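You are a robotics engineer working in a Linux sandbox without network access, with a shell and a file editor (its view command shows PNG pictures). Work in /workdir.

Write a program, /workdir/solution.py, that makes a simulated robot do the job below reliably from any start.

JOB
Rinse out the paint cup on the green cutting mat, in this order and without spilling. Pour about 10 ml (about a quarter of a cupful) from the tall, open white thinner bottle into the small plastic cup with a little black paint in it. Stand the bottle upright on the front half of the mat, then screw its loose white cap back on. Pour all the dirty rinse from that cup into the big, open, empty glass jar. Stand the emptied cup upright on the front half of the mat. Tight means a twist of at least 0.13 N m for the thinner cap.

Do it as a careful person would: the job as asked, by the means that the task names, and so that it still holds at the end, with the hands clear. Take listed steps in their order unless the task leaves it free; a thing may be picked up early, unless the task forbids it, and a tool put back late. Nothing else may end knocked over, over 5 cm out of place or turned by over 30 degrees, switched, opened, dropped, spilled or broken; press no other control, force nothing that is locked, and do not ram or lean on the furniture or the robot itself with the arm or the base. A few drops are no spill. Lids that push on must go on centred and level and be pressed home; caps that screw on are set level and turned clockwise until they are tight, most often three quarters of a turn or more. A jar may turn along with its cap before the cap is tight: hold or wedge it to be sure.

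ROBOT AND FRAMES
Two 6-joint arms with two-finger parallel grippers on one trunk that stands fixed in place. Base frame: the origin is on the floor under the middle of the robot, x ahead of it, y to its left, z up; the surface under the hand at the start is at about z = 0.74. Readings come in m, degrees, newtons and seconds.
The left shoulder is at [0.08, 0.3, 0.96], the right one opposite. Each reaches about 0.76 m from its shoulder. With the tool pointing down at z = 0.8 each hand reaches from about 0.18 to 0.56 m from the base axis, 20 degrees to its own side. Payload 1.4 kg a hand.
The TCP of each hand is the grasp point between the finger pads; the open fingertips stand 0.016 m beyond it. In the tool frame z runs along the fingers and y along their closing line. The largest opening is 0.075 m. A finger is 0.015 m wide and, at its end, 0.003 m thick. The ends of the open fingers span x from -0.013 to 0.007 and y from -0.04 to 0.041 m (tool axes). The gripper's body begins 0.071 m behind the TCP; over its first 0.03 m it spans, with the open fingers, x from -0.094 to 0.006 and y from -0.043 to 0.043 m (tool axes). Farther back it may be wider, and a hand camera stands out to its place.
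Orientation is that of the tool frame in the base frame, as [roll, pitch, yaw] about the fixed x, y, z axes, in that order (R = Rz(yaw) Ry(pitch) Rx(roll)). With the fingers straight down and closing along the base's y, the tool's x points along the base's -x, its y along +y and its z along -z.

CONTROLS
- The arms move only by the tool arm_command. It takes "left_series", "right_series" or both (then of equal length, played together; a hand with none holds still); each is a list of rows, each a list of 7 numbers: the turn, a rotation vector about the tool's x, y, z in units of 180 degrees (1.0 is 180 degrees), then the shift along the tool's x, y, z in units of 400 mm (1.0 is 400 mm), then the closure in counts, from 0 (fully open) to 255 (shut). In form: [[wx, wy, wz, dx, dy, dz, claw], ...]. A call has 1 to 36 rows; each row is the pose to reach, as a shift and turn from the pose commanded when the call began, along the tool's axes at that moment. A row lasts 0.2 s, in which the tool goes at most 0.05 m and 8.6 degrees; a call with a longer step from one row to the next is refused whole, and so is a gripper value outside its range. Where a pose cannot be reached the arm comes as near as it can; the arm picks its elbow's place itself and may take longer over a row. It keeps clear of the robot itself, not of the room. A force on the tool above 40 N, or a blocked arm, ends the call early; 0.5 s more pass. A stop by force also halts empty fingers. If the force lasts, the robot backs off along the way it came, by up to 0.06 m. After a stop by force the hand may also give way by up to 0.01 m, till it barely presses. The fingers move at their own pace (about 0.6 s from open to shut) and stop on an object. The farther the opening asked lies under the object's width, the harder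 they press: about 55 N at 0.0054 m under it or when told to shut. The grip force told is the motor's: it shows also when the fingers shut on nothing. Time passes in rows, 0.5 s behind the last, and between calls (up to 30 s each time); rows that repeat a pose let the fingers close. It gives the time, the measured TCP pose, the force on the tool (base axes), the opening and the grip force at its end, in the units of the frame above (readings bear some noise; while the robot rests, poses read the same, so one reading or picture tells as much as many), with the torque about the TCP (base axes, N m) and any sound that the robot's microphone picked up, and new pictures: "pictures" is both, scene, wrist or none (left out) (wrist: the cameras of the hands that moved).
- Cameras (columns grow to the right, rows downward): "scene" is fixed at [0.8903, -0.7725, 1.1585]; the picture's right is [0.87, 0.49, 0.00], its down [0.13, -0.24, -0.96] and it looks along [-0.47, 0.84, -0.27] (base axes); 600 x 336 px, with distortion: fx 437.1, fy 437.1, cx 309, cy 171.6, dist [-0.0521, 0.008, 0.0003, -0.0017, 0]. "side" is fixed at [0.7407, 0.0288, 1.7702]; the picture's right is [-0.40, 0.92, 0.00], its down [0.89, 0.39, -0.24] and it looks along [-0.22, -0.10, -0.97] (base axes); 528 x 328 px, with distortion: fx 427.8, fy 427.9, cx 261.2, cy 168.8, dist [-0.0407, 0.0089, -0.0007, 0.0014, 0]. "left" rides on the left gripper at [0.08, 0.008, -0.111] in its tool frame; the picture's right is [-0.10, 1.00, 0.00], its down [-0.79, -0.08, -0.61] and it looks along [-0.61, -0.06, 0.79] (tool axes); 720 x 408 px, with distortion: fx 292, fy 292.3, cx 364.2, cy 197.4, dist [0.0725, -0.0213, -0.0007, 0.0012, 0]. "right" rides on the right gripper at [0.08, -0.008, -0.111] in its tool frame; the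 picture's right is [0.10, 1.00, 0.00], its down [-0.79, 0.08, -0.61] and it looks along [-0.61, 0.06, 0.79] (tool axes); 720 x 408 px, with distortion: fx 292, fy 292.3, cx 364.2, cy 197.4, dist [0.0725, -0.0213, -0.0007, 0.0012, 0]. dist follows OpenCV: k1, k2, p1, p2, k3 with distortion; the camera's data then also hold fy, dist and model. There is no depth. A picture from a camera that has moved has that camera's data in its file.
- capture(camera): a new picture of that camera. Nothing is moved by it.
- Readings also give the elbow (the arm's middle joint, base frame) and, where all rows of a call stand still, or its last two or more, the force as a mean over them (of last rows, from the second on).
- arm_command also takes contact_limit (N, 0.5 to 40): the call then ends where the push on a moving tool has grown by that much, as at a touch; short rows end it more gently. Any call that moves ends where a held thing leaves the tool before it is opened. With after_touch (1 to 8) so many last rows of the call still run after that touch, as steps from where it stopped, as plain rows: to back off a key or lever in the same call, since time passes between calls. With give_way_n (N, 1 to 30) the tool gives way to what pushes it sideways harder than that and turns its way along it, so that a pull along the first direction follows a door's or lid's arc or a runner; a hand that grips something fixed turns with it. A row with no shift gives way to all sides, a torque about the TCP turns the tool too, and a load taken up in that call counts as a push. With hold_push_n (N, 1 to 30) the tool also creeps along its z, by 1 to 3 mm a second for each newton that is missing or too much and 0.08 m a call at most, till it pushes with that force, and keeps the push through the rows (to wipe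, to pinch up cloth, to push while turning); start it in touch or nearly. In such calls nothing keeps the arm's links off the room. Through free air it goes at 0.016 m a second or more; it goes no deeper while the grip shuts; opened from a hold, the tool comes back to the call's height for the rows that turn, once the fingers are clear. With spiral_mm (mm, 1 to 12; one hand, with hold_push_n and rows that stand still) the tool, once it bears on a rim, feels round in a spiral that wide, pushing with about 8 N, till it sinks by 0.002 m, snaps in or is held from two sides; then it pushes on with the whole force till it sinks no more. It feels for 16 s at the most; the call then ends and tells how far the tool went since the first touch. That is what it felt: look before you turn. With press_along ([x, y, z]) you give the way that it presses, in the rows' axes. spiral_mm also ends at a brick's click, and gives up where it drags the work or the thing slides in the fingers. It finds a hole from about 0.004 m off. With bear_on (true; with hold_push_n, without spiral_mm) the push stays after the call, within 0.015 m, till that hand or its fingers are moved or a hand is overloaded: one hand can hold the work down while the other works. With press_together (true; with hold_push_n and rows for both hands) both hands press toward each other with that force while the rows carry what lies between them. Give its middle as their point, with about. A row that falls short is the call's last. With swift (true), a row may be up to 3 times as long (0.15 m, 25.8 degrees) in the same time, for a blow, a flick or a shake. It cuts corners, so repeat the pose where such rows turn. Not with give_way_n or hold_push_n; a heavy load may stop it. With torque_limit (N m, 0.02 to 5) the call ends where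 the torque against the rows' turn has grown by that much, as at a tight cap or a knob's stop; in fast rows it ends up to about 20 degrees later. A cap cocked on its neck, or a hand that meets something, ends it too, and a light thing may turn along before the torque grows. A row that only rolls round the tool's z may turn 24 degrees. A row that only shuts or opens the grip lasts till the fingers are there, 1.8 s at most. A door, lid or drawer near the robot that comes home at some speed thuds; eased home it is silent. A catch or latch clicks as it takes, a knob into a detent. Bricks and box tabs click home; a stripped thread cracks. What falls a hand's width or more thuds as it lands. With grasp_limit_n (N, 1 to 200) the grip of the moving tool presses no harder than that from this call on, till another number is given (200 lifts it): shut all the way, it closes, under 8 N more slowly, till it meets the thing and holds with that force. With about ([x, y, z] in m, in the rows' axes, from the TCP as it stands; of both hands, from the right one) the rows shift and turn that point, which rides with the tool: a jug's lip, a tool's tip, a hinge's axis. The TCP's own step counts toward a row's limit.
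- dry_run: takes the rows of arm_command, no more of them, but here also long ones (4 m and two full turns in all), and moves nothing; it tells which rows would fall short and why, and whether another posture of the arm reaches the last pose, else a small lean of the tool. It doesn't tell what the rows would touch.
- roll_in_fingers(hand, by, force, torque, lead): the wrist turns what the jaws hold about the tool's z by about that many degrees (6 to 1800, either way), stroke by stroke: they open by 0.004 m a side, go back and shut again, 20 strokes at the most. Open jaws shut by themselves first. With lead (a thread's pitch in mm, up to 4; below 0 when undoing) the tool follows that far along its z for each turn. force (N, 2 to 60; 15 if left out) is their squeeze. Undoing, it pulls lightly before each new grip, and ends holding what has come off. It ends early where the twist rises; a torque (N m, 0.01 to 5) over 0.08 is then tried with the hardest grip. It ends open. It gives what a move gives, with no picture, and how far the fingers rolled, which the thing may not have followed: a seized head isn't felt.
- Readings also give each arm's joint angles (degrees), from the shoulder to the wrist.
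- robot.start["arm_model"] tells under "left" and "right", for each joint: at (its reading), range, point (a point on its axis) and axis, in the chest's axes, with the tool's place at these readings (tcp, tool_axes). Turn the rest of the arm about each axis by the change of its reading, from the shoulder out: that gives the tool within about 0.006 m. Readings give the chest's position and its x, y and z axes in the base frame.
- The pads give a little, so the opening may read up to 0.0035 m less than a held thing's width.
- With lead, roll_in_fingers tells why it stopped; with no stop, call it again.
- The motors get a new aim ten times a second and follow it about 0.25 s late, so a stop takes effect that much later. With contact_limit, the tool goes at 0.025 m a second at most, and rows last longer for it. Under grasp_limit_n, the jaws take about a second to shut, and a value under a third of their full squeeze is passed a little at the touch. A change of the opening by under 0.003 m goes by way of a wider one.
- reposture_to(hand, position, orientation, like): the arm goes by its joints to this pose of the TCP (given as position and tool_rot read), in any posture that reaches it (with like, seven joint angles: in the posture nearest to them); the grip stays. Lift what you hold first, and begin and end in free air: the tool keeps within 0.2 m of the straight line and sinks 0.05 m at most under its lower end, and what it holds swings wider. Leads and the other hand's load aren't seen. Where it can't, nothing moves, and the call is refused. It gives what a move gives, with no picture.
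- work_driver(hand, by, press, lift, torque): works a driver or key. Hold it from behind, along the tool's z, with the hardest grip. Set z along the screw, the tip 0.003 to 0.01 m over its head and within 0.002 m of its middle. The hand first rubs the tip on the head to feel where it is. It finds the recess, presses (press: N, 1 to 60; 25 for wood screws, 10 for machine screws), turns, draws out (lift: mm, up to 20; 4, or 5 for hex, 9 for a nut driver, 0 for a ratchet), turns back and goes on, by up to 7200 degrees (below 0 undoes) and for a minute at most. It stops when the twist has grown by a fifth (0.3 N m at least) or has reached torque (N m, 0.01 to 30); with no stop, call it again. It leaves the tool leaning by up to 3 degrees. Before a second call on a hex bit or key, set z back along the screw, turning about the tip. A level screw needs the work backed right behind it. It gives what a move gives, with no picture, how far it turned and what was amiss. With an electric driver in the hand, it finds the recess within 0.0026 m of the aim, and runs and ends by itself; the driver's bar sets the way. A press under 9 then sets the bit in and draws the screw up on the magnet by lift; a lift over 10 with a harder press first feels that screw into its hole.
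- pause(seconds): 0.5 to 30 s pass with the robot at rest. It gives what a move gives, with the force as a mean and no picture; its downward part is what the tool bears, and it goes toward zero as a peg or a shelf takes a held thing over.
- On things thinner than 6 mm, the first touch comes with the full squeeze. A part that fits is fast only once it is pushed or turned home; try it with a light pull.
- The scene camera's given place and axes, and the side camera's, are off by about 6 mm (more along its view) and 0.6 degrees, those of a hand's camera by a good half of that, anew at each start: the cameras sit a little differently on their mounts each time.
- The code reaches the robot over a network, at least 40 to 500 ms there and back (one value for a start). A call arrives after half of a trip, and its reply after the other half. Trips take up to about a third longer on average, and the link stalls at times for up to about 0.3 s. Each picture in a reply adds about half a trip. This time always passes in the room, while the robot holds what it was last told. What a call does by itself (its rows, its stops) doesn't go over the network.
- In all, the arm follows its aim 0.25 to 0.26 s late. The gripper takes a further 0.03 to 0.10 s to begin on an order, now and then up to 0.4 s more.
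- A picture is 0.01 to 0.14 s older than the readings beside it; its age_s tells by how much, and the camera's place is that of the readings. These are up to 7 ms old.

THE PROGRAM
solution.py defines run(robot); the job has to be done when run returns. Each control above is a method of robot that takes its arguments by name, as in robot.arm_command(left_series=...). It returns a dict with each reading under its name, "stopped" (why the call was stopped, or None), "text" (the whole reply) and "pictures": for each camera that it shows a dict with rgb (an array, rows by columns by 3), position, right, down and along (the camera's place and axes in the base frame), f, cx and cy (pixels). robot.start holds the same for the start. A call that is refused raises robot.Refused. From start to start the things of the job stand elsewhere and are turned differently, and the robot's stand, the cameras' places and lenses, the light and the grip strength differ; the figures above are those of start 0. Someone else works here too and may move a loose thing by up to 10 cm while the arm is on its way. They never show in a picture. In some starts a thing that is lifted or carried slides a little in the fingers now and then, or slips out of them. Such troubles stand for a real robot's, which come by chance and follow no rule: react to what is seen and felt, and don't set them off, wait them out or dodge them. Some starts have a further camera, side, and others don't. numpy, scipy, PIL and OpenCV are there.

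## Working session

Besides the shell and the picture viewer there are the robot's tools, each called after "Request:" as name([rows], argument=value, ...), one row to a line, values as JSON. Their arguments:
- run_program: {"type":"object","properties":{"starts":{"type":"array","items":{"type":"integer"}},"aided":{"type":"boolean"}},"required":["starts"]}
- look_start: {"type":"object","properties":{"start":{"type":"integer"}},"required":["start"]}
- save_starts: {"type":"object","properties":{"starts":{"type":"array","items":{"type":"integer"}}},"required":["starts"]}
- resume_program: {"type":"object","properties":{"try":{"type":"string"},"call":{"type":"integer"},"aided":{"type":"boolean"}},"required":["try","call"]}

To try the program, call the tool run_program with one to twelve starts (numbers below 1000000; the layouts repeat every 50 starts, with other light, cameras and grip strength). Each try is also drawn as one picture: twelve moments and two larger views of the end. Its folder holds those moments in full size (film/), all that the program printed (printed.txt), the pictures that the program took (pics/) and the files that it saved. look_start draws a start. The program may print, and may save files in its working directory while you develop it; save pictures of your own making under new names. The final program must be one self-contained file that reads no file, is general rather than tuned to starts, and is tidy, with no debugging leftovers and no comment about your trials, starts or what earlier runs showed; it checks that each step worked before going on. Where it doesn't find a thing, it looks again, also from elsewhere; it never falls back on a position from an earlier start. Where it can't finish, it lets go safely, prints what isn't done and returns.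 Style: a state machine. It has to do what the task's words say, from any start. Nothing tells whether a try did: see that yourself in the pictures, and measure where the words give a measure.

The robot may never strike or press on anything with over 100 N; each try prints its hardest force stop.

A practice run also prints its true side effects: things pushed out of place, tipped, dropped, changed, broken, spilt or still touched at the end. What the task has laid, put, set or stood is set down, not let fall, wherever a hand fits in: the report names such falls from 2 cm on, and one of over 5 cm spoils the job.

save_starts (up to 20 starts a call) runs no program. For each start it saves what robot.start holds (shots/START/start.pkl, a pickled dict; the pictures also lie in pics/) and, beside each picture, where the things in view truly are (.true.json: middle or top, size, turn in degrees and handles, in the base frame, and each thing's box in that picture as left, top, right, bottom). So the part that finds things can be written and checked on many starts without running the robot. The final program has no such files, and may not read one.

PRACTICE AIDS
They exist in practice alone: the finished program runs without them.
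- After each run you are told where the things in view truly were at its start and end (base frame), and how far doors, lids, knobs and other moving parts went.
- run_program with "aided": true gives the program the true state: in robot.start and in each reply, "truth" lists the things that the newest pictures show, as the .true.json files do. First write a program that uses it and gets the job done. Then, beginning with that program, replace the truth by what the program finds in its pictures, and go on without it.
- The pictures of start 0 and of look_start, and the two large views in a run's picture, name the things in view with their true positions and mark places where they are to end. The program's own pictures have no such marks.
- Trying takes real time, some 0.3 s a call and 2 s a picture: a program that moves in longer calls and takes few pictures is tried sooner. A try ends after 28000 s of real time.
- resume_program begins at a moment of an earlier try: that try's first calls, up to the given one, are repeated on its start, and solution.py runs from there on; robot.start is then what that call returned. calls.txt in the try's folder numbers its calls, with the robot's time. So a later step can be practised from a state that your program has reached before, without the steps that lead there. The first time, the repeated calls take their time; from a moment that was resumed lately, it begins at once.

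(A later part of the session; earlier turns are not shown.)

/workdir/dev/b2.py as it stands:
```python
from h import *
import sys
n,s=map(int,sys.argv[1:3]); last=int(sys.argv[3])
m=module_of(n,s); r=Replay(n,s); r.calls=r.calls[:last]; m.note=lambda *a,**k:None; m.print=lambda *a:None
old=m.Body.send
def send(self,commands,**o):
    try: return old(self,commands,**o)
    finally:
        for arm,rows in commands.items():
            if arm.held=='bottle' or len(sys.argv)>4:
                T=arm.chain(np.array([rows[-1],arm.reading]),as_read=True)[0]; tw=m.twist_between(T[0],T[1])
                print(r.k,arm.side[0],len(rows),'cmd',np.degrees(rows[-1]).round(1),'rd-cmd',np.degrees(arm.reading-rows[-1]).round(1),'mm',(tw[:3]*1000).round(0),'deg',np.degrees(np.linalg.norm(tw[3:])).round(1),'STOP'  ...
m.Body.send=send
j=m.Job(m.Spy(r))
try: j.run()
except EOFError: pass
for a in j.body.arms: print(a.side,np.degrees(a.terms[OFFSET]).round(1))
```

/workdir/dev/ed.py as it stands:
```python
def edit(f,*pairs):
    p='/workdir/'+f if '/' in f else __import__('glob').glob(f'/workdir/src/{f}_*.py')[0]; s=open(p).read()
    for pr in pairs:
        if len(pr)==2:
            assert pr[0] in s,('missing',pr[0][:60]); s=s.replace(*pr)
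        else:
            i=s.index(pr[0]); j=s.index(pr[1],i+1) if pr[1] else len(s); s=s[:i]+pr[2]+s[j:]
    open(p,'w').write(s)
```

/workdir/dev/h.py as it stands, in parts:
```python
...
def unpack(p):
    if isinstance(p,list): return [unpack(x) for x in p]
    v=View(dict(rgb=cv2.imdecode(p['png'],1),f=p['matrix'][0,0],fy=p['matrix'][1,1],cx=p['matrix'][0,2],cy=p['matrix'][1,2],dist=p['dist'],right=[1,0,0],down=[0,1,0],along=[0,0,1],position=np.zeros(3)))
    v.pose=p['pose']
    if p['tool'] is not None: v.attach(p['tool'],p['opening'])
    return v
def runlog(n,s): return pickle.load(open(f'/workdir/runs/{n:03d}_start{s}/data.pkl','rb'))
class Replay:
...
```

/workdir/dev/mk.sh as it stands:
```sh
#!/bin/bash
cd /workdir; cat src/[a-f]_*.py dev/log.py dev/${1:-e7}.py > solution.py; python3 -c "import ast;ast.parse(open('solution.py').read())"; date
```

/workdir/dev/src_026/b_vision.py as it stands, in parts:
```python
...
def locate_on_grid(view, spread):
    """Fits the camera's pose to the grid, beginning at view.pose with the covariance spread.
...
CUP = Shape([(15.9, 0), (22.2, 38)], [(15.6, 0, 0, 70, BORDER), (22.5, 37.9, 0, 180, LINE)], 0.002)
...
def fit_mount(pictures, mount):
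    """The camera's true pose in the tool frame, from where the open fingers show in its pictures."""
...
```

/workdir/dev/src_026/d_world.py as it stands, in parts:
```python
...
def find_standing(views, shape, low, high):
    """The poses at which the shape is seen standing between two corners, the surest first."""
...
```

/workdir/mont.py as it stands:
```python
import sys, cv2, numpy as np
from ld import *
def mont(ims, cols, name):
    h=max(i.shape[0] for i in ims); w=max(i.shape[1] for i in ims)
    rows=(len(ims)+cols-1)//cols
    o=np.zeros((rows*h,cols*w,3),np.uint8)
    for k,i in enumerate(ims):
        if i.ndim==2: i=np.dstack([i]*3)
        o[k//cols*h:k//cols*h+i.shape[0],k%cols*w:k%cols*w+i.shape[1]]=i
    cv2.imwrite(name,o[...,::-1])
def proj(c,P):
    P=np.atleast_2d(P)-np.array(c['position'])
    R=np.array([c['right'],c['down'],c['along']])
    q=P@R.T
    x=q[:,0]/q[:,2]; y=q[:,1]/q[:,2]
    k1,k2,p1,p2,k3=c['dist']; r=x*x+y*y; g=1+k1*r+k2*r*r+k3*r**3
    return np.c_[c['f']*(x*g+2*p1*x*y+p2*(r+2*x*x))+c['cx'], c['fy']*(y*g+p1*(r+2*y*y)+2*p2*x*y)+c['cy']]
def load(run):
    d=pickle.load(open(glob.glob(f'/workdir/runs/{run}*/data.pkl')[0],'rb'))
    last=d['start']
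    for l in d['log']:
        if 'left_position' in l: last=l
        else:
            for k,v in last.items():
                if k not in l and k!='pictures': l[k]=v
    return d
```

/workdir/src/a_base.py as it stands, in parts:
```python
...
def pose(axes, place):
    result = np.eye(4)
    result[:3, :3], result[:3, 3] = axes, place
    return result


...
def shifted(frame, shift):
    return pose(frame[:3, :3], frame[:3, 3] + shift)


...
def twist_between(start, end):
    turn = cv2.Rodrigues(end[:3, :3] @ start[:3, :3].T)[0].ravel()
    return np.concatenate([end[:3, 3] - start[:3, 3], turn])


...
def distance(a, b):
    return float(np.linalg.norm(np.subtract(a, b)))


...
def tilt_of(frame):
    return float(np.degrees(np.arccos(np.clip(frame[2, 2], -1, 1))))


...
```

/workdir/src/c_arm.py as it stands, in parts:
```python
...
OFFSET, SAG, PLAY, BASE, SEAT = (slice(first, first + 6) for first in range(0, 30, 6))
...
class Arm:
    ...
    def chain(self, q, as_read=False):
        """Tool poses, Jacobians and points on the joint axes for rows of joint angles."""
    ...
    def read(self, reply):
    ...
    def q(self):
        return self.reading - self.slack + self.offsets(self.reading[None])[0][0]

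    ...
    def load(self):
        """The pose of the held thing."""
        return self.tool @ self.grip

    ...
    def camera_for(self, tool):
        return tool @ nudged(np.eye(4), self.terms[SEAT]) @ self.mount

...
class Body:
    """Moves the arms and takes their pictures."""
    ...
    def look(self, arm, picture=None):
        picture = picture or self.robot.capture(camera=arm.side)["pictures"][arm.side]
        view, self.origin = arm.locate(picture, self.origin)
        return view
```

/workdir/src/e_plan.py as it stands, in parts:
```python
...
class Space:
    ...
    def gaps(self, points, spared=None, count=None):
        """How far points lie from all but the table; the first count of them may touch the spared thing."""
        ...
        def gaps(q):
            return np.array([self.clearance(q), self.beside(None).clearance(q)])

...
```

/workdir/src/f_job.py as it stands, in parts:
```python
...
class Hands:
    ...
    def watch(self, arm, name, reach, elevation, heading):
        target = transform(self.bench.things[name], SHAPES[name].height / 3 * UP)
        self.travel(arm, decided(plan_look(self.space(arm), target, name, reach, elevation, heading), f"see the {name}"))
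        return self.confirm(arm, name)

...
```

```bash
cd /workdir/dev && cat > b5.py <<'EOF'
from h import *
import sys
def locs(n,s,last=9999,side=None,show=lambda k:True):
    """replays only the pictures and readings through the present calibration code"""
    r=Replay(n,s); b=Body(r); first=[]; out=[]
    for k,(name,kk,rep) in enumerate(r.calls[:last],1):
        if name=='dry_run': continue
        pics=r.pics() if name=='capture' or 'pictures' in kk else {}
        if name=='arm_command':
            for a in b.arms: a.read(rep)
        if k<=4:
            first.append(dict(rep,pictures=pics))
            if k==4:
                for a in b.arms:
                    a.mount=fit_mount([x['pictures'][a.side] for x in first],a.mount)
                    for x in first: a.read(x); b.look(a,x['pictures'][a.side])
            continue
        for a in b.arms:
            if a.side in pics and side in (None,a.side):
                c0=a.camera_for(a.tool); v=b.look(a,pics[a.side]); tw=twist_between(c0,v.pose)
                out.append((k,a.side,v.on_grid,tw,np.degrees(a.reading),v))
                if show(k): print(k,a.side[0],int(v.on_grid),'q',np.degrees(a.reading).round(),'pitch',round(tilt_of(a.tool)-90),'jump',(tw*([1000]*3+[57.3]*3)).round(1),'off',np.degrees(a.q-a.reading).round(1),'sag',np.degrees(a.terms[SAG][1:5]).round(1))
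    return b,out
if __name__=='__main__':
    n,s,last=map(int,sys.argv[1:4]); locs(n,s,last,sys.argv[4],lambda k:not 70<k<125)
EOF
python3 b5.py 46 625 410 right
```

```text
16 r 1 q [30. 33. 89.  5. 95.  5.] pitch 48 jump [-0.7 -1.7 -1.5 -0.1  0.1 -0.3] off [-0.4  0.1  1.5  8.9 -2.5 -1.4] sag [-0.4 -0.1 -0.4 -0.1]
19 r 0 q [ 30.  35. 115. -52.  96.   3.] pitch 19 jump [0. 0. 0. 0. 0. 0.] off [-0.4  0.1  1.5  8.9 -2.5 -1.4] sag [-0.4 -0.1 -0.4 -0.1]
24 r 0 q [ 29.  48.  93. -44.  95.   3.] pitch 18 jump [0. 0. 0. 0. 0. 0.] off [-0.1  0.2  1.5  8.9 -2.4 -1.4] sag [-0.4 -0.1 -0.4 -0.1]
40 r 1 q [-19. -26. 108.  68.  57. -56.] pitch 51 jump [-1.6  0.8 -0.2 -0.4  0.4 -0.1] off [-0.1 -0.7  1.3  9.3 -2.  -1.5] sag [-0.3 -0.2 -0.5 -0.1]
43 r 1 q [ 21.  -4. 107.  49.  98.  21.] pitch 71 jump [ 0.2  0.4 -0.   0.1 -0.1  0. ] off [-0.4 -0.7  1.4  9.1 -2.2 -1.6] sag [-0.3 -0.2 -0.5 -0.1]
46 r 1 q [  9.   7.  93.  57.  84. -29.] pitch 75 jump [ 0.4  0.2 -0.6  0.   0.1 -0. ] off [-0.1 -0.5  1.4  8.9 -2.1 -1.5] sag [-0.3 -0.2 -0.5 -0.1]
51 r 1 q [30. 32. 90.  5. 94.  4.] pitch 48 jump [-0.1 -0.3 -0.7 -0.   0.1  0. ] off [-0.4 -0.4  1.5  9.1 -2.1 -1.7] sag [-0.3 -0.2 -0.5 -0.1]
54 r 0 q [ 30.  34. 116. -53.  96.   2.] pitch 18 jump [0. 0. 0. 0. 0. 0.] off [-0.2 -0.4  1.4  9.1 -2.1 -1.6] sag [-0.3 -0.2 -0.5 -0.1]
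59 r 0 q [ 29.  48.  94. -45.  94.   3.] pitch 18 jump [0. 0. 0. 0. 0. 0.] off [-0.1 -0.3  1.4  9.1 -2.  -1.6] sag [-0.3 -0.2 -0.5 -0.1]
63 r 0 q [ 29.  42.  92. -34.  94.   3.] pitch 22 jump [0. 0. 0. 0. 0. 0.] off [-0.1 -0.3  1.4  9.1 -2.  -1.6] sag [-0.3 -0.2 -0.5 -0.1]
70 r 1 q [ 43.  43.  80.  -9.  78. -43.] pitch 34 jump [-0.7 -0.3 -0.9  0.   0.2 -0. ] off [-0.4 -0.3  1.5  9.2 -2.1 -1.4] sag [-0.4 -0.2 -0.5 -0.1]
125 r 0 q [ 40.  20. 130. -48.  82.  -2.] pitch 22 jump [0. 0. 0. 0. 0. 0.] off [ 0.1 -0.9  0.6 10.4 -2.5 -1.4] sag [-0.4 -0.1 -0.7 -0.1]
135 r 0 q [ 37.   9. 145. -49.  79.  -4.] pitch 25 jump [0. 0. 0. 0. 0. 0.] off [ 0.1 -0.9  0.5 10.4 -2.4 -1.4] sag [-0.4 -0.1 -0.7 -0.1]
145 r 1 q [ 31.  43.  70.  39. 106.  40.] pitch 68 jump [-1.3 -1.3 -0.2 -0.1  0.1  0.1] off [-0.2 -0.8  0.4 10.4 -2.6 -1.6] sag [-0.2 -0.1 -0.6 -0.1]
148 r 1 q [ 31.  42.  87.  12. 115.  38.] pitch 55 jump [-0.1 -0.6 -0.4  0.   0.2 -0.1] off [-0.3 -0.7  0.3 10.4 -2.7 -1.5] sag [-0.2 -0.1 -0.7 -0.1]
159 r 1 q [ 28.  51.  83.   6. 114.  35.] pitch 54 jump [-0.4  0.1  1.9 -0.1  0.1  0.1] off [ 0.  -0.9  0.6 10.4 -2.7 -1.6] sag [-0.2 -0.2 -0.6 -0.1]
163 r 1 q [ 28.  47.  79.  14. 114.  35.] pitch 55 jump [-0.5 -0.3 -1.4 -0.1  0.2 -0.1] off [ 0.  -0.7  0.7 10.2 -2.6 -1.5] sag [-0.3 -0.2 -0.6 -0.1]
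179 r 1 q [45. 23. 83. 27. 99. 11.] pitch 54 jump [ 0.1  0.3  0.4  0.  -0.2  0. ] off [-0.1 -0.7  0.6 10.1 -2.5 -1.5] sag [-0.2 -0.2 -0.6 -0.1]
182 r 1 q [ 36.  33.  67.  47.  62. -49.] pitch 53 jump [ 0.3 -0.4  0.4 -0.1 -0.2  0. ] off [ 0.  -0.8  0.6 10.1 -2.4 -1.6] sag [-0.2 -0.2 -0.6 -0.1]
203 r 1 q [ 36.  32.  74.  41.  62. -50.] pitch 53 jump [ 0.4 -0.6  0.6  0.  -0.2 -0. ] off [-0.1 -0.7  0.5 10.1 -2.4 -1.7] sag [-0.2 -0.2 -0.7 -0.1]
287 r 1 q [ 57.  57.  46.  39. 117.  39.] pitch 54 jump [-1.  -1.9 -2.6 -0.6  0.1  0.2] off [-0.1 -0.4  0.7 10.4 -2.6 -1.7] sag [-0.3 -0.1 -0.7 -0.1]
290 r 1 q [ 57.  53.  70.   7. 123.  35.] pitch 42 jump [ 0.3  0.  -0.2 -0.1 -0.   0.1] off [-0.2 -0.3  0.5 10.2 -2.7 -1.7] sag [-0.3 -0.1 -0.7 -0.1]
297 r 1 q [ 54.  65.  58.   6. 122.  32.] pitch 42 jump [ 1.2 -1.1  0.3 -0.2 -0.1 -0.1] off [-0.  -0.4  0.5 10.3 -2.5 -1.8] sag [-0.2 -0.1 -0.7 -0.1]
301 r 1 q [ 54.  61.  54.  14. 122.  32.] pitch 43 jump [-0.5 -0.4 -0.8 -0.1  0.2  0. ] off [ 0.  -0.3  0.6 10.4 -2.6 -1.7] sag [-0.2 -0.1 -0.7 -0.1]
305 r 1 q [  7.  -0. 139. -13.  69. -20.] pitch 42 jump [ 1.   0.6 -0.   0.1 -0.1 -0.2] off [ 0.2 -0.5  0.4 10.3 -2.4 -1.2] sag [-0.2 -0.2 -0.6 -0.2]
306 r 1 q [  7.  -0. 139. -13.  69. -20.] pitch 42 jump [ 0.   0.2 -0.1 -0.  -0.  -0. ] off [ 0.3 -0.5  0.4 10.3 -2.4 -1.1] sag [-0.2 -0.3 -0.6 -0.2]
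309 r 1 q [ 17.   9. 118.  19.  88. -52.] pitch 66 jump [ 0.2  0.3 -0.   0.2 -0.   0. ] off [-0.1 -0.6  0.4 10.3 -2.7 -1.3] sag [-0.2 -0.3 -0.6 -0.2]
314 r 1 q [ 44.  32. 118.  10. 155. -64.] pitch 27 jump [ 1.9 -0.4  1.3 -0.3  0.3  0.6] off [ 0.2 -0.6  0.4 10.3 -2.8 -1.9] sag [-0.3 -0.5 -0.7 -0.2]
320 r 1 q [ 24.  45.  87.   9. 129.  51.] pitch 44 jump [-1.1 -0.8  0.8 -0.1  0.2  0.1] off [ 0.1 -0.6  0.8 10.5 -2.8 -1.5] sag [-0.3 -0.5 -0.6 -0.2]
330 r 1 q [ 27.  41.  91.  13. 129.  56.] pitch 46 jump [-0.1 -0.1 -0.6  0.   0.1  0.1] off [ 0.  -0.4  0.7 10.4 -2.9 -1.5] sag [-0.2 -0.5 -0.7 -0.2]
335 r 0 q [16. 55. 52. 42. 93.  4.] pitch 70 jump [0. 0. 0. 0. 0. 0.] off [ 0.1 -0.5  0.7 10.3 -2.7 -1.4] sag [-0.2 -0.5 -0.7 -0.2]
349 r 1 q [-18. -23. 102.  73.  59. -56.] pitch 54 jump [-0.7 -0.9  0.5 -0.5  0.2 -0. ] off [ 0.3 -0.8  0.6 10.4 -2.2 -1.5] sag [-0.2 -0.5 -0.7 -0.3]
352 r 1 q [31. 21. 73. 67. 93. 12.] pitch 81 jump [ 0.3  0.9 -0.3  0.3  0.   0. ] off [ 0.1 -0.6  0.5 10.2 -2.9 -1.4] sag [-0.2 -0.5 -0.8 -0.3]
355 r 1 q [ 42.   4. 105.  35.  96.   8.] pitch 64 jump [ 0.5  0.9  1.   0.3 -0.3 -0.1] off [ 0.1 -0.5  0.3 10.2 -2.7 -1.2] sag [-0.2 -0.5 -0.9 -0.3]
360 r 0 q [16. 54. 54. 42. 93.  4.] pitch 72 jump [0. 0. 0. 0. 0. 0.] off [ 0.  -0.4  0.5 10.3 -2.7 -1.4] sag [-0.2 -0.5 -0.9 -0.3]
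372 r 1 q [-19. -25. 105.  70.  58. -55.] pitch 51 jump [-0.6 -0.8  0.3 -0.4  0.2 -0. ] off [ 0.3 -0.6  0.5 10.4 -2.2 -1.6] sag [-0.2 -0.5 -0.9 -0.3]
375 r 1 q [ 21.  -4. 107.  50.  99.  22.] pitch 71 jump [ 0.4  1.4  0.2  0.4 -0.1  0. ] off [ 0.1 -0.6  0.4 10.1 -2.8 -1.2] sag [-0.2 -0.5 -0.9 -0.3]
378 r 1 q [  9.   7.  93.  57.  84. -29.] pitch 75 jump [-0.1  0.2 -0.4 -0.   0.1 -0. ] off [ 0.4 -0.5  0.5 10.2 -2.6 -1.3] sag [-0.2 -0.5 -0.9 -0.3]
383 r 0 q [16. 56. 51. 42. 93.  4.] pitch 70 jump [0. 0. 0. 0. 0. 0.] off [ 0.  -0.4  0.5 10.3 -2.6 -1.4] sag [-0.2 -0.5 -0.9 -0.3]
395 r 1 q [-19. -26. 107.  69.  57. -56.] pitch 51 jump [-0.6 -0.8  0.3 -0.4  0.2 -0.1] off [ 0.3 -0.6  0.5 10.4 -2.2 -1.4] sag [-0.2 -0.5 -0.9 -0.3]
398 r 1 q [11. 13. 82. 66. 95. 23.] pitch 80 jump [ 0.4  1.  -0.4  0.1 -0.   0. ] off [ 0.1 -0.5  0.5 10.1 -2.7 -1.3] sag [-0.2 -0.5 -1.  -0.3]
401 r 1 q [ 22.   8.  96.  46.  83. -24.] pitch 69 jump [ 0.3 -0.   0.2  0.1 -0.1 -0.1] off [-0.  -0.4  0.4 10.2 -2.6 -1.2] sag [-0.2 -0.5 -1.  -0.3]
406 r 0 q [16. 56. 51. 42. 93.  4.] pitch 69 jump [0. 0. 0. 0. 0. 0.] off [ 0.  -0.4  0.5 10.3 -2.6 -1.4] sag [-0.2 -0.5 -1.  -0.3]
```

```bash
cd /workdir/dev && cat > b6.py <<'EOF'
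from h import *
d=runlog(46,625)
for i in (190,198,204,210,216,222,228):
    l=d['log'][i]; v=unpack(l['view']); p0=v.pose
    f=locate_on_grid(v,np.diag([0.02]*3+[0.15]*3)**2)
    if f:
        v.pose=f[0]; f=locate_on_grid(v,np.diag([0.02]*3+[0.15]*3)**2); v.pose=f[0]
        fr=find_standing([v],CUP,np.array([0.5,-0.27]),np.array([0.7,-0.07]))
        v.pose=shifted(v.pose,np.array([0.6032,-0.1715,0])-fr[0][:3,3]*(1,1,0))
    print(i,l['call'],f and (twist_between(p0,v.pose)*([1000]*3+[57.3]*3)).round(1),(v.pose[:3,3]*1000).round())
for c in (334,335,336,337):
    n,k,r=d['calls'][c-1]; print(c,n,r.get('right_position'),r.get('right_tool_rot'),r.get('right_joint angles'),r['text'][-200:] if n!='capture' else '')
EOF
python3 b6.py; python3 b2.py 46 625 362 all | tail -15
```

```text
190 335 [-21.4  -5.6 -15.9  -1.1   4.7   0.1] [ 479. -202.  163.]
198 360 [-17.4  -4.4 -12.3  -0.8   3.7  -0. ] [ 475. -204.  167.]
204 383 [-20.8  -5.3 -15.4  -1.1   4.6  -0. ] [ 481. -204.  166.]
210 406 [-23.7  -6.3 -19.3  -1.4   5.7   0. ] [ 481. -204.  160.]
216 429 [-23.7  -6.3 -18.5  -1.5   5.7   0. ] [ 480. -204.  164.]
222 452 [-23.5  -6.3 -17.7  -1.4   5.5  -0.1] [ 481. -204.  166.]
228 475 [-23.8  -6.4 -18.7  -1.4   5.7   0. ] [ 481. -205.  161.]
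334 arm_command [0.6133, -0.1469, 0.8646] [-179.6, 30.8, -169.1] [16.0, 55.5, 0.0, 51.9, 41.9, 93.0, 4.4]  -0.2342, 1.1098]
right joints allow a turn about the tool's z of: [110.0, -120.0]
chest position: [0.0, -0.0001, 0.96]
chest axes: [[1.0, 0.0, 0.0], [0.0, 1.0, 0.0], [0.0, 0.0, 1.0]]
stops so far: 13
335 capture None None None 
336 dry_run None None None every row is in reach
337 arm_command [0.6056, -0.1548, 0.9305] [-179.7, 29.2, -168.8] [15.3, 56.6, 0.0, 34.2, 60.1, 92.4, 3.6] ]
stops so far: 14, the hardest at 40 N
stopped in row 6 (right hand): the force on the tool passed its limit at 40 N (the readings are from after the stop); the commanded pose is now the measured one
329 r 8 cmd [ 27.6  40.   90.6  13.9 129.7  56.6] rd-cmd [-0.3  0.8  0.4 -1.3 -0.5 -0.2] mm [ 1. -1. -7.] deg 0.3 
332 r 18 cmd [-19.7 -25.6 107.1  68.3  56.7 -56.3] rd-cmd [ 0.4  0.5 -0.7 -0.1  0.4  0.8] mm [2. 0. 2.] deg 0.4 
334 r 15 cmd [16.2 56.1 51.6 42.6 93.2  4.5] rd-cmd [-0.2 -0.6  0.4 -0.6 -0.2 -0.1] mm [ 2. -1.  5.] deg 0.9 
337 r 17 cmd [-19.7 -25.5 107.1  68.3  56.5 -56.4] rd-cmd [ 35.1  82.1 -72.9  -8.2  35.8  60. ] mm [ 303.  167. -149.] deg 36.2 STOP
339 r 14 cmd [-19.7 -25.5 107.1  68.3  56.5 -56.4] rd-cmd [ 1.7  2.8 -4.9  5.8  2.6  0.5] mm [-6.  2.  5.] deg 4.5 
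342 l 15 cmd [47.4 38.6 50.4 73.3 96.9 29.4] rd-cmd [-0.2  1.4 -1.2  0.8 -0.3 -0.3] mm [ 1.  0. -6.] deg 1.2 
345 l 9 cmd [54.1 34.8 65.7 51.1 97.7 20.3] rd-cmd [-0.4  1.6 -1.2  0.5 -0.2  0.3] mm [ 3. -0. -7.] deg 1.1 
348 l 18 cmd [-19.1 -20.  106.4  71.8  54.8 -54.7] rd-cmd [-0.3  0.3  0.1 -0.3 -0.1 -0.3] mm [ 1.  2. -1.] deg 0.2 
351 r 10 cmd [30.6 18.6 75.8 63.6 93.9 12.1] rd-cmd [ 0.   2.1 -3.2  3.8 -0.6 -0. ] mm [-4.  0. -0.] deg 2.7 
354 r 8 cmd [ 42.    4.3 107.1  31.7  95.8   7.6] rd-cmd [-0.2 -0.4 -1.6  3.1 -0.   0.5] mm [-3. -4.  7.] deg 1.2 
357 r 12 cmd [-19.6 -25.6 107.5  68.3  56.6 -56.4] rd-cmd [ 0.5  1.7 -3.4  3.2  2.  -0.8] mm [-1. -4.  6.] deg 2.3 
359 r 15 cmd [16.3 55.9 52.1 42.5 93.2  4.5] rd-cmd [-0.3 -1.5  2.4 -0.1 -0.1 -0.3] mm [-7. -5.  0.] deg 0.9 
362 r 16 cmd [-19.6 -25.6 107.4  68.2  56.5 -56.2] rd-cmd [ 0.8  1.  -2.9  3.3  1.2  0.7] mm [-5.  2.  6.] deg 2.0 
left [ 0.2  1.1 -0.3  1.8  0.4 -2.9]
right [ 0.2 -0.5  0.4 10.1 -2.6 -1.4]
```

```bash
cd /workdir/dev && cat > b7.py <<'EOF'
from h import *
import sys
for a in sys.argv[1:]:
    n,s=map(int,a.split(':')); r=Replay(n,s); b=Body(r); out=[]
    for k,(name,kk,rep) in enumerate(r.calls,1):
        if name=='dry_run': continue
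        if name=='arm_command':
            for x in b.arms: x.read(rep)
        if name=='capture' or 'pictures' in kk:
            g=r.groups.pop(0)
            for x in b.arms:
                try: p=json.load(open(f'{r.dir}/pics/{g}_{x.side}.json'))
                except FileNotFoundError: continue
                P=pose(np.array([p['right'],p['down'],p['along']]).T,p['position'])
                tw=twist_between(x.chain(x.reading[None],True)[0][0]@x.mount,P)*([1000]*3+[57.3]*3)
                out.append((np.linalg.norm(tw[:3]),k,x.side,tw.round(1)))
    print(a,'median %.2f'%np.median([o[0] for o in out]),[(o[1],o[2][0],round(o[0],1).item()) for o in sorted(out,key=lambda o:-o[0])[:12 if len(sys.argv)==2 else 4]])
EOF
python3 b7.py 46:625;  python3 b7.py 45:{421,549,622,625,628,632,634,635,639,642,646,647} 27:{504,513,519,523,526,530,537,541}; sed -n '333,338p' ../runs/046_start625/calls.txt
```

```text
46:625 median 742.07 [(383, 'r', 743.1), (169, 'l', 742.9), (343, 'l', 742.9), (498, 'r', 742.8), (64, 'l', 742.8), (67, 'l', 742.8), (409, 'l', 742.8), (164, 'l', 742.8), (501, 'l', 742.7), (524, 'l', 742.7), (172, 'l', 742.7), (175, 'l', 742.7)]
45:421 median 742.44 [(52, 'r', 742.9), (60, 'r', 742.9), (117, 'r', 742.8), (80, 'r', 742.8)]
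45:549 median 742.02 [(92, 'l', 742.7), (275, 'l', 742.7), (229, 'r', 742.6), (254, 'l', 742.6)]
45:622 median 742.50 [(68, 'r', 743.1), (123, 'r', 743.1), (99, 'r', 743.0), (61, 'r', 743.0)]
45:625 median 742.43 [(46, 'l', 742.9), (48, 'l', 742.9), (57, 'l', 742.9), (142, 'l', 742.9)]
45:628 median 742.09 [(32, 'r', 742.8), (294, 'r', 742.7), (171, 'r', 742.7), (117, 'r', 742.7)]
45:632 median 742.10 [(256, 'l', 742.6), (297, 'l', 742.5), (121, 'l', 742.5), (148, 'l', 742.4)]
45:634 median 741.34 [(38, 'r', 743.1), (62, 'r', 743.0), (58, 'r', 742.9), (86, 'r', 742.9)]
45:635 median 742.40 [(98, 'l', 743.8), (33, 'l', 743.2), (124, 'l', 743.1), (276, 'l', 743.1)]
45:639 median 742.19 [(58, 'l', 743.4), (100, 'l', 743.4), (126, 'l', 743.3), (254, 'l', 743.3)]
45:642 median 741.49 [(300, 'r', 742.6), (30, 'r', 742.5), (136, 'r', 742.5), (142, 'r', 742.4)]
45:646 median 741.59 [(72, 'l', 743.5), (44, 'l', 743.4), (68, 'l', 743.4), (48, 'l', 743.3)]
45:647 median 741.93 [(94, 'l', 743.1), (28, 'l', 743.0), (11, 'l', 743.0), (16, 'l', 743.0)]
27:504 median 741.81 [(292, 'r', 742.5), (256, 'r', 742.4), (93, 'r', 742.4), (268, 'r', 742.4)]
27:513 median 741.62 [(40, 'l', 743.8), (36, 'l', 743.7), (64, 'l', 743.6), (60, 'l', 743.6)]
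27:519 median 742.07 [(291, 'r', 742.7), (260, 'r', 742.6), (269, 'r', 742.5), (273, 'r', 742.5)]
27:523 median 741.92 [(257, 'r', 742.7), (164, 'r', 742.6), (124, 'r', 742.6), (93, 'r', 742.6)]
27:526 median 741.70 [(136, 'r', 742.8), (155, 'r', 742.7), (280, 'r', 742.7), (29, 'r', 742.6)]
27:530 median 742.04 [(123, 'r', 743.1), (183, 'r', 742.6), (255, 'r', 742.5), (306, 'r', 742.5)]
27:537 median 742.09 [(254, 'r', 742.7), (272, 'r', 742.6), (93, 'r', 742.5), (39, 'r', 742.5)]
27:541 median 741.85 [(278, 'l', 742.8), (16, 'l', 742.8), (127, 'l', 742.7), (301, 'l', 742.6)]
333 547.8 s dry_run
334 551.4 s arm_command
335 551.4 s capture
336 553.3 s dry_run
337 555.3 s arm_command
338 557.1 s dry_run
```

```bash
cd /workdir/dev && sed -i "s/\.T,p\['position'\])/.T,p['position']-TABLE_HEIGHT*UP)/" b7.py && python3 b7.py 46:625;  python3 b7.py 45:{421,549,622,625,628,632,634,635,639,642,646,647} | cut -c1-80
```

```text
46:625 median 0.96 [(175, 'l', 2.0), (172, 'l', 2.0), (122, 'l', 1.9), (524, 'l', 1.8), (409, 'l', 1.8), (521, 'r', 1.8), (164, 'l', 1.8), (501, 'l', 1.8), (340, 'l', 1.8), (432, 'l', 1.7), (475, 'r', 1.7), (64, 'l', 1.7)]
45:421 median 1.15 [(136, 'l', 2.5), (133, 'l', 2.4), (94, 'r', 2.3), (30, 'l', 
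45:549 median 1.56 [(60, 'l', 4.3), (56, 'l', 4.3), (44, 'l', 4.3), (40, 'l', 4.
45:622 median 1.57 [(175, 'l', 2.6), (294, 'l', 2.5), (124, 'l', 2.5), (62, 'l',
45:625 median 1.58 [(106, 'l', 2.2), (46, 'l', 2.0), (48, 'l', 2.0), (114, 'l', 
45:628 median 1.09 [(58, 'l', 3.3), (42, 'l', 3.3), (38, 'l', 3.3), (50, 'l', 3.
45:632 median 1.38 [(281, 'l', 3.4), (62, 'l', 3.0), (276, 'l', 2.9), (94, 'l', 
45:634 median 1.47 [(143, 'l', 3.1), (149, 'l', 2.9), (29, 'l', 2.3), (288, 'l',
45:635 median 1.41 [(270, 'l', 3.7), (245, 'l', 3.4), (52, 'l', 3.4), (68, 'l', 
45:639 median 1.20 [(38, 'l', 3.9), (42, 'l', 3.8), (70, 'l', 3.8), (78, 'l', 3.
45:642 median 1.67 [(110, 'l', 4.2), (79, 'l', 3.8), (102, 'l', 3.6), (26, 'l', 
45:646 median 1.04 [(44, 'l', 2.8), (72, 'l', 2.7), (48, 'l', 2.6), (68, 'l', 2.
45:647 median 1.38 [(70, 'l', 4.0), (50, 'l', 3.8), (38, 'l', 3.8), (78, 'l', 3.
```

```bash
cd /workdir/dev && cat > b8.py <<'EOF'
from h import *
import sys
def go(n,s,last=9999):
    r=Replay(n,s); b=Body(r); first=[]; out=[]
    for k,(name,kk,rep) in enumerate(r.calls[:last],1):
        if name=='dry_run': continue
        pics=r.pics() if name=='capture' or 'pictures' in kk else {}
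        if name=='arm_command':
            for a in b.arms: a.read(rep)
        if k<=4:
            first.append(dict(rep,pictures=pics))
            if k==4:
                for a in b.arms:
                    a.mount=fit_mount([x['pictures'][a.side] for x in first],a.mount)
                    for x in first: a.read(x); b.look(a,x['pictures'][a.side])
            continue
        for a in b.arms:
            if a.side in pics:
                full=distance(*a.points[1:3])+distance(*a.points[2:4]); P=a.chain(a.q[None])[2][0]
                sh=P[1]-P[0]+a.points[0]
                spare=full-distance(P[3],sh)
                if spare>0.045 and k%5 and s!=625: continue
                c0=a.camera_for(a.tool); v=b.look(a,pics[a.side]); tw=twist_between(c0,v.pose)
                out.append((round(spare*1000),round((full-distance(P[3],P[1]))*1000),k,a.side[0],round(np.degrees(a.q[2])),round(np.degrees(np.linalg.norm(tw[3:])).item(),1) if v.on_grid else None))
    print(n,s,[((a.chain(a.q[None])[2][0,0]-a.points[0])*1000).round() for a in b.arms],*sorted(out)[:8 if s==625 else 3],flush=True)
for a in sys.argv[1:]: go(*map(int,a.split(':')))
EOF
python3 b8.py 46:625:410 45:{421,549,622,628,632,634,635,639,642,646,647}
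```

```text
46 625 [array([ 8., -2., -4.]), array([43., -9., -9.])] (-8, 27, 406, 'r', 51, None) (-7, 28, 383, 'r', 52, None) (-7, 29, 335, 'r', 53, None) (-3, 33, 360, 'r', 55, None) (6, 21, 287, 'r', 47, 0.7) (14, 33, 301, 'r', 55, 0.2) (19, 39, 297, 'r', 59, 0.2) (21, 24, 343, 'l', 49, 0.2)
45 421 [array([12.,  2., -6.]), array([ 6.,  0., -4.])] (19, 22, 235, 'r', 47, 0.3) (55, 56, 130, 'l', 68, 0.2) (91, 100, 230, 'l', 86, 0.1)
45 549 [array([ 2., -1., -1.]), array([0., 0., 1.])] (35, 38, 140, 'l', 58, None) (36, 38, 134, 'l', 58, 0.3) (40, 41, 51, 'r', 60, 0.0)
45 622 [array([ 5.,  9., -2.]), array([-4., -1.,  5.])] (22, 21, 264, 'r', 46, 0.2) (28, 25, 276, 'r', 50, 0.1) (33, 30, 272, 'r', 53, 0.1)
45 628 [array([ 9.,  3., -2.]), array([-6.,  0.,  1.])] (29, 26, 251, 'r', 50, 0.1) (35, 30, 299, 'r', 53, 0.1) (44, 39, 124, 'r', 58, 0.0)
45 632 [array([ 9.,  1., -3.]), array([-10.,   2.,   0.])] (13, 22, 16, 'l', 47, 0.3) (25, 17, 49, 'r', 44, 0.0) (25, 17, 53, 'r', 44, 0.0)
45 634 [array([ 8., -0., -9.]), array([-3., -4., -3.])] (27, 22, 251, 'r', 47, 0.0) (27, 31, 149, 'l', 54, None) (29, 24, 241, 'r', 49, 0.2)
45 635 [array([ 6.,  2., -1.]), array([-3., -5., -3.])] (4, 11, 248, 'l', 37, 0.1) (7, 11, 255, 'l', 37, 0.0) (11, 16, 251, 'l', 42, 0.1)
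45 639 [array([ 0.,  0., -1.]), array([-8.,  0., -0.])] (22, 18, 253, 'r', 44, 0.1) (30, 26, 249, 'r', 50, 0.1) (30, 27, 41, 'r', 51, 0.4)
45 642 [array([ 2.,  0., -2.]), array([-7., -2., -0.])] (21, 14, 85, 'r', 41, 0.1) (21, 14, 89, 'r', 40, 0.0) (21, 14, 93, 'r', 41, 0.0)
45 646 [array([ 7., -0., -2.]), array([13.,  0., -2.])] (10, 13, 90, 'l', 40, None) (15, 19, 132, 'l', 45, None) (31, 33, 126, 'l', 55, 0.2)
45 647 [array([ 7.,  5., -1.]), array([7., 3., 1.])] (15, 22, 258, 'r', 47, 0.1) (23, 30, 254, 'r', 53, 0.1) (25, 32, 292, 'r', 54, 0.0)
```

```bash
cd /workdir/dev && cat > x.py <<'EOF'
from ed import edit
edit('c',('''        margins[:, 2] /= 2  # a nearly straight elbow has little reach to spare
        return q, np.where(busy, -1, margins.min(1))
''','''        margins[:, 2] = np.minimum(margins[:, 2], np.maximum(self.bend(q) - 4, 0)) / 2  # little reach is left to spare
        return q, np.where(busy, -1, margins.min(1))

    def bend(self, q):
        """By how many degrees the arm is bent when it reaches from the shoulder's true place, not the calibrated one."""
        joints = self.chain(q)[2]
        span = np.linalg.norm(joints[:, 3] - joints[:, 1] + joints[:, 0] - self.points[0], axis=1)
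        return 2 * np.degrees(np.arccos(np.minimum(span / (distance(*self.points[1:3]) + distance(*self.points[2:4])), 1)))
'''))
edit('e',('''            lack = (wanted - gaps(route)).max()
''','''            lack = max((wanted - gaps(route)).max(), 0.002 * (min(4, *margins[[0, -1]]) - 0.5 - margins.min()))
'''))
edit('f',('''    def watch(self, arm, name, reach, elevation, heading):
''','''    def watch(self, arm, name, reach, elevation, heading):
        """Goes to look at a thing; after each false alarm, from another side."""
        heading += (0, 20, -20)[sum(self.bench.false_alarms.values()) % 3]
'''))
EOF
python3 x.py; cd ..; dev/mk.sh; cat dev/p2.py | head -70
```

```text
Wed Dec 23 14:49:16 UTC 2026
from p1 import *
import sys
class Dry(Job):
    """the state machine with perfect skills"""
    def __init__(s,c):
        s.body=b; s.bench=c; s.out=[]; s.paint=3; s.poured=s.dose_checked=s.cap_on=s.cap_tight=s.emptied=False; s.setbacks=0
        for a in b.arms: a.held=None; s.park(a)
    def park(s,a,h=0): a.reading=a.solve(rest_pose(a,s.bench.middle))[0][0]
    def say(s,n,p,arm=None): s.out.append(f'{n} {arm.side[0] if arm else ""}{m(p).strip()}')
    def by_either_arm(s,*a): s.last=r=super().by_either_arm(*a); return r
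    def take(s,r,name):
        s.say('take '+name,s.last,r.arm); a=r.arm; a.reading=a.solve(shifted(r.tool,0.05*UP))[0][0]; a.held=name; a.grip=inverse(r.tool)@s.bench.things.pop(name)
    def put_down(s,a,*pros):
        p=plan_site(s.space(a),*pros); ok=bool(p); p=p or plan_site(s.space(a)); f=decided(p,'stand')
        s.say(f'site{"" if ok else "!"}{((f[:2,3]-s.bench.middle[:2])*1000).round().astype(int)}',p); s.bench.things[a.held]=standing(f[:3,3]); a.held=None; s.park(a)
    def aim_bottle(s):
        a=s.carrier('bottle'); p=plan_pour(s.space(a),b.other(a)); s.poured=bool(p); s.say('pour',p); return s.stand_bottle
    def check_paint_cup(s): return 13
    def travel(s,*a): pass
    def grasp(s,*a): pass
    def find_neck(s): s.out.append(f'pitch {s.capping.pitch:.0f} hold z{s.capping.hold.tool[2,3]*1000:.0f}')
    def set_cap_on(s): s.capping.arm.held=None; s.park(s.capping.arm); s.cap_on=s.cap_tight=True; return s.next_step()
    def empty_cup(s):
        a=s.carrier('cup'); p=plan_pour(s.space(a),b.other(a)); s.emptied=bool(p); s.say('empty',p); return s.stand_cup
    def inspect(s): return None
def chain(i,move=None,seed=0):
    c,T=layout(i); j=Dry(c); t=time.time()
    if move:
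        rng=np.random.default_rng(i*7+len(move)+1000*seed)
        for _ in range(200):
            p=c.things[move][:3,3]+rng.uniform(0.04,0.1)*direction(rng.uniform(0,360))
            sp=Space(c,b.left,{k:v for k,v in c.things.items() if k!=move})
            if min(sp.gaps(np.array([p,p+0.03*UP])))>SHAPES[move].radius+0.015 and np.all(p[:2]>c.low+SHAPES[move].radius) and np.all(p[:2]<c.high-SHAPES[move].radius): break
        j.out.append(f'{move} {((p-c.things[move][:3,3])[:2]*1000).round()}'); c.things[move]=standing(p)
    st=j.next_step()
    try:
        for _ in range(20):
            st=st()
            if st is None: break
    except Setback as e: j.out.append(str(e))
    print(i,'FAIL' if st else 'ok  ',' | '.join(j.out),round(time.time()-t),flush=True)
if __name__=='__main__':
    for mv in sys.argv[1].split(','):
        for i in eval(sys.argv[2]): chain(i,None if mv=='none' else mv)
```

```bash
cd /workdir && for f in runs/0{18,19,2[0-7],45,46}_*/printed.txt; do [ -f $f ] && grep -v "All steps" $f | cut -c1-75 | sed "s/row [0-9]*/row N/;s/(left hand)/(h)/;s/(right hand)/(h)/" | sort -u | sed "s|^|${f:5:3}:$(basename $(dirname $f) | sed 's/.*start//') |"; done | awk '{k=$1; $1=""; a[$0]=a[$0]" "k} END {for (x in a) print x, "=>", a[x]}' | sort | cut -c1-200
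```

```text
 ,pitch)); b.set_grip(R,opening) =>  019:8
 170 =>  024:0
 <run_path>.Setback: the right arm cannot reach so far =>  019:8
 =>  019:8
 File "solution.py", line 615, in reach =>  019:8
 File "solution.py", line 810, in follow =>  019:8
 File "solution.py", line 813, in move =>  019:8
 Not done: emptying the cup, standing the cup =>  018:116 022:120
 Not done: pouring the thinner, standing the bottle, screwing the cap on, em =>  018:105 018:120 026:421 045:625
 Not done: screwing the cap on, emptying the cup, standing the cup =>  018:138
 The left hand stays where it is: the left arm cannot reach so far =>  018:120
 The left hand stays where it is: the left arm fell short =>  018:138
 The right hand stays where it is: stopped in row N (h): the arm w =>  045:625
 The right hand stays where it is: there is no room to stand the cap =>  018:138
 [11.7, 43.2, 0.0, 112.7, -35.9, 50.5, -99.2] [0.2, -0.7, -3.6] [0.5921, 0.1 =>  023:204
 [12.8, 53.4, 0.0, 115.9, -63.3, 53.6, -105.2] [-0.1, 0.6, 2.9] [0.5955, 0.1 =>  023:204
 [12.9, 55.0, 0.0, 116.1, -69.0, 53.6, -106.0] [0.3, 1.5, 5.0] [0.5949, 0.11 =>  023:204
 aim_bottle: stopped in row N (h): the arm was blocked; the comman =>  045:625
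 aim_bottle: the right arm cannot reach so far =>  026:421
 empty_cup: the jar is no longer where it stood =>  025:309
 first_survey: the left arm cannot reach so far =>  018:120
 inspect: the cup is no longer where it stood =>  025:312 027:526 027:541 046:625
 inspect: the spare cup is no longer where it stood =>  046:625
 left hand would fall short: row N, 24, 25, 26, 27, 28, 29, 30 (row 23: the =>  020:7
 pour_thinner: stopped in row N (h): the arm was blocked; the comm =>  045:625
 pour_thinner: the arms would meet =>  022:116 022:204
 pour_thinner: the cup is no longer where it stood =>  022:204
 pour_thinner: the left arm fell short =>  018:105 018:144
 pour_thinner: the level in the cup is not clear =>  026:400
 pour_thinner: the level in the cup is not seen =>  018:105
 pour_thinner: the right arm fell short =>  018:144
 raise Setback(f"the {self.side} arm cannot reach so far") =>  019:8
 recover: stopped in row N (h): the force on the tool passed its li =>  046:625
 recover: the left arm cannot reach so far =>  018:120
 recover: the left arm fell short =>  018:105 018:138
 recover: the right arm cannot reach so far =>  026:421
 return self.follow(arm, straight(arm.tool, goal), pace, **options) =>  019:8
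 return self.play({arm: arm.timed(arm.reach(poses), pace)}, **options) =>  019:8
 right_bottle: the right arm cannot reach so far =>  026:421
 set_cap_on: the right arm fell short =>  018:138
 survey: the cup is not seen =>  022:120
 survey: the robot would meet itself =>  045:625
 take_bottle: stopped in row N (h): the arm was blocked; the comma =>  045:625
 take_bottle: stopped in row N (h): the held thing left the tool; =>  045:622 046:625
 take_bottle: stopped in row N (h): the held thing left the tool; th =>  026:8
 take_cup: the cup is no longer where it stood =>  022:120
 take_cup: there is no room to take the cup =>  018:116
 tighten_cap: the left arm fell short =>  022:120 022:245
 ~~~~~~^^^^^^^^^^^^^^^^^^^^^^^^^^^^^^^^^^^^^^^^^^^^^^^^ =>  019:8
 ~~~~~~~~~^^^^^^^ =>  019:8
 ~~~~~~~~~~~^^^^^^^^^^^^^^^^^^^^^^^^^^^^^^^^^^^^^^^^^^^^^^^^ =>  019:8
```

```bash
cd /workdir/dev && (timeout 570 python3 p2.py none "range(1,50,6)" > /tmp/p2a.txt 2>&1 &  timeout 570 python3 p2.py cup,bottle "range(3,50,12)" > /tmp/p2b.txt 2>&1; wait); cut -c1-260 /tmp/p2a.txt /tmp/p2b.txt
```

```text
1 ok   take bottle l20 | pour 20 | site[-80  60] 18 | take cap r18 | pitch 62 hold z56 | take cup r15 | empty 21 | site[ -5 180] 18 96
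7 ok   take bottle r14 | pour 14 | site[-80  75] 15 | take cap r15 | pitch 54 hold z56 | take cup r21 | empty 24 | site[ -5 195] 18 173
13 ok   take bottle l20 | pour 20 | site[-80  30] 15 | take cap r15 | pitch 62 hold z66 | take cup r16 | empty 16 | site[ -5 180] 18 178
19 ok   take bottle l16 | pour 16 | site[-80  75] 17 | take cap r18 | pitch 54 hold z56 | take cup r7 | empty 19 | site[ -5 180] 18 99
3 ok   cup [79. 48.] | take bottle l-11 | pour -11 | site[ -65 -180] 18 | take cap r19 | pitch 54 hold z46 | take cup l23 | empty 23 | site[ 70 210] 18 115
15 ok   cup [-62. -67.] | take bottle l14 | pour 14 | site[ -80 -195] 18 | take cap r20 | pitch 54 hold z56 | take cup l19 | empty 19 | site[-80 105] 18 199
27 ok   cup [34. 23.] | take bottle l-0 | pour -0 | site[-80 105] 13 | take cap r13 | pitch 47 hold z66 | take cup l16 | empty 16 | site[ 25 210] 18 133
```

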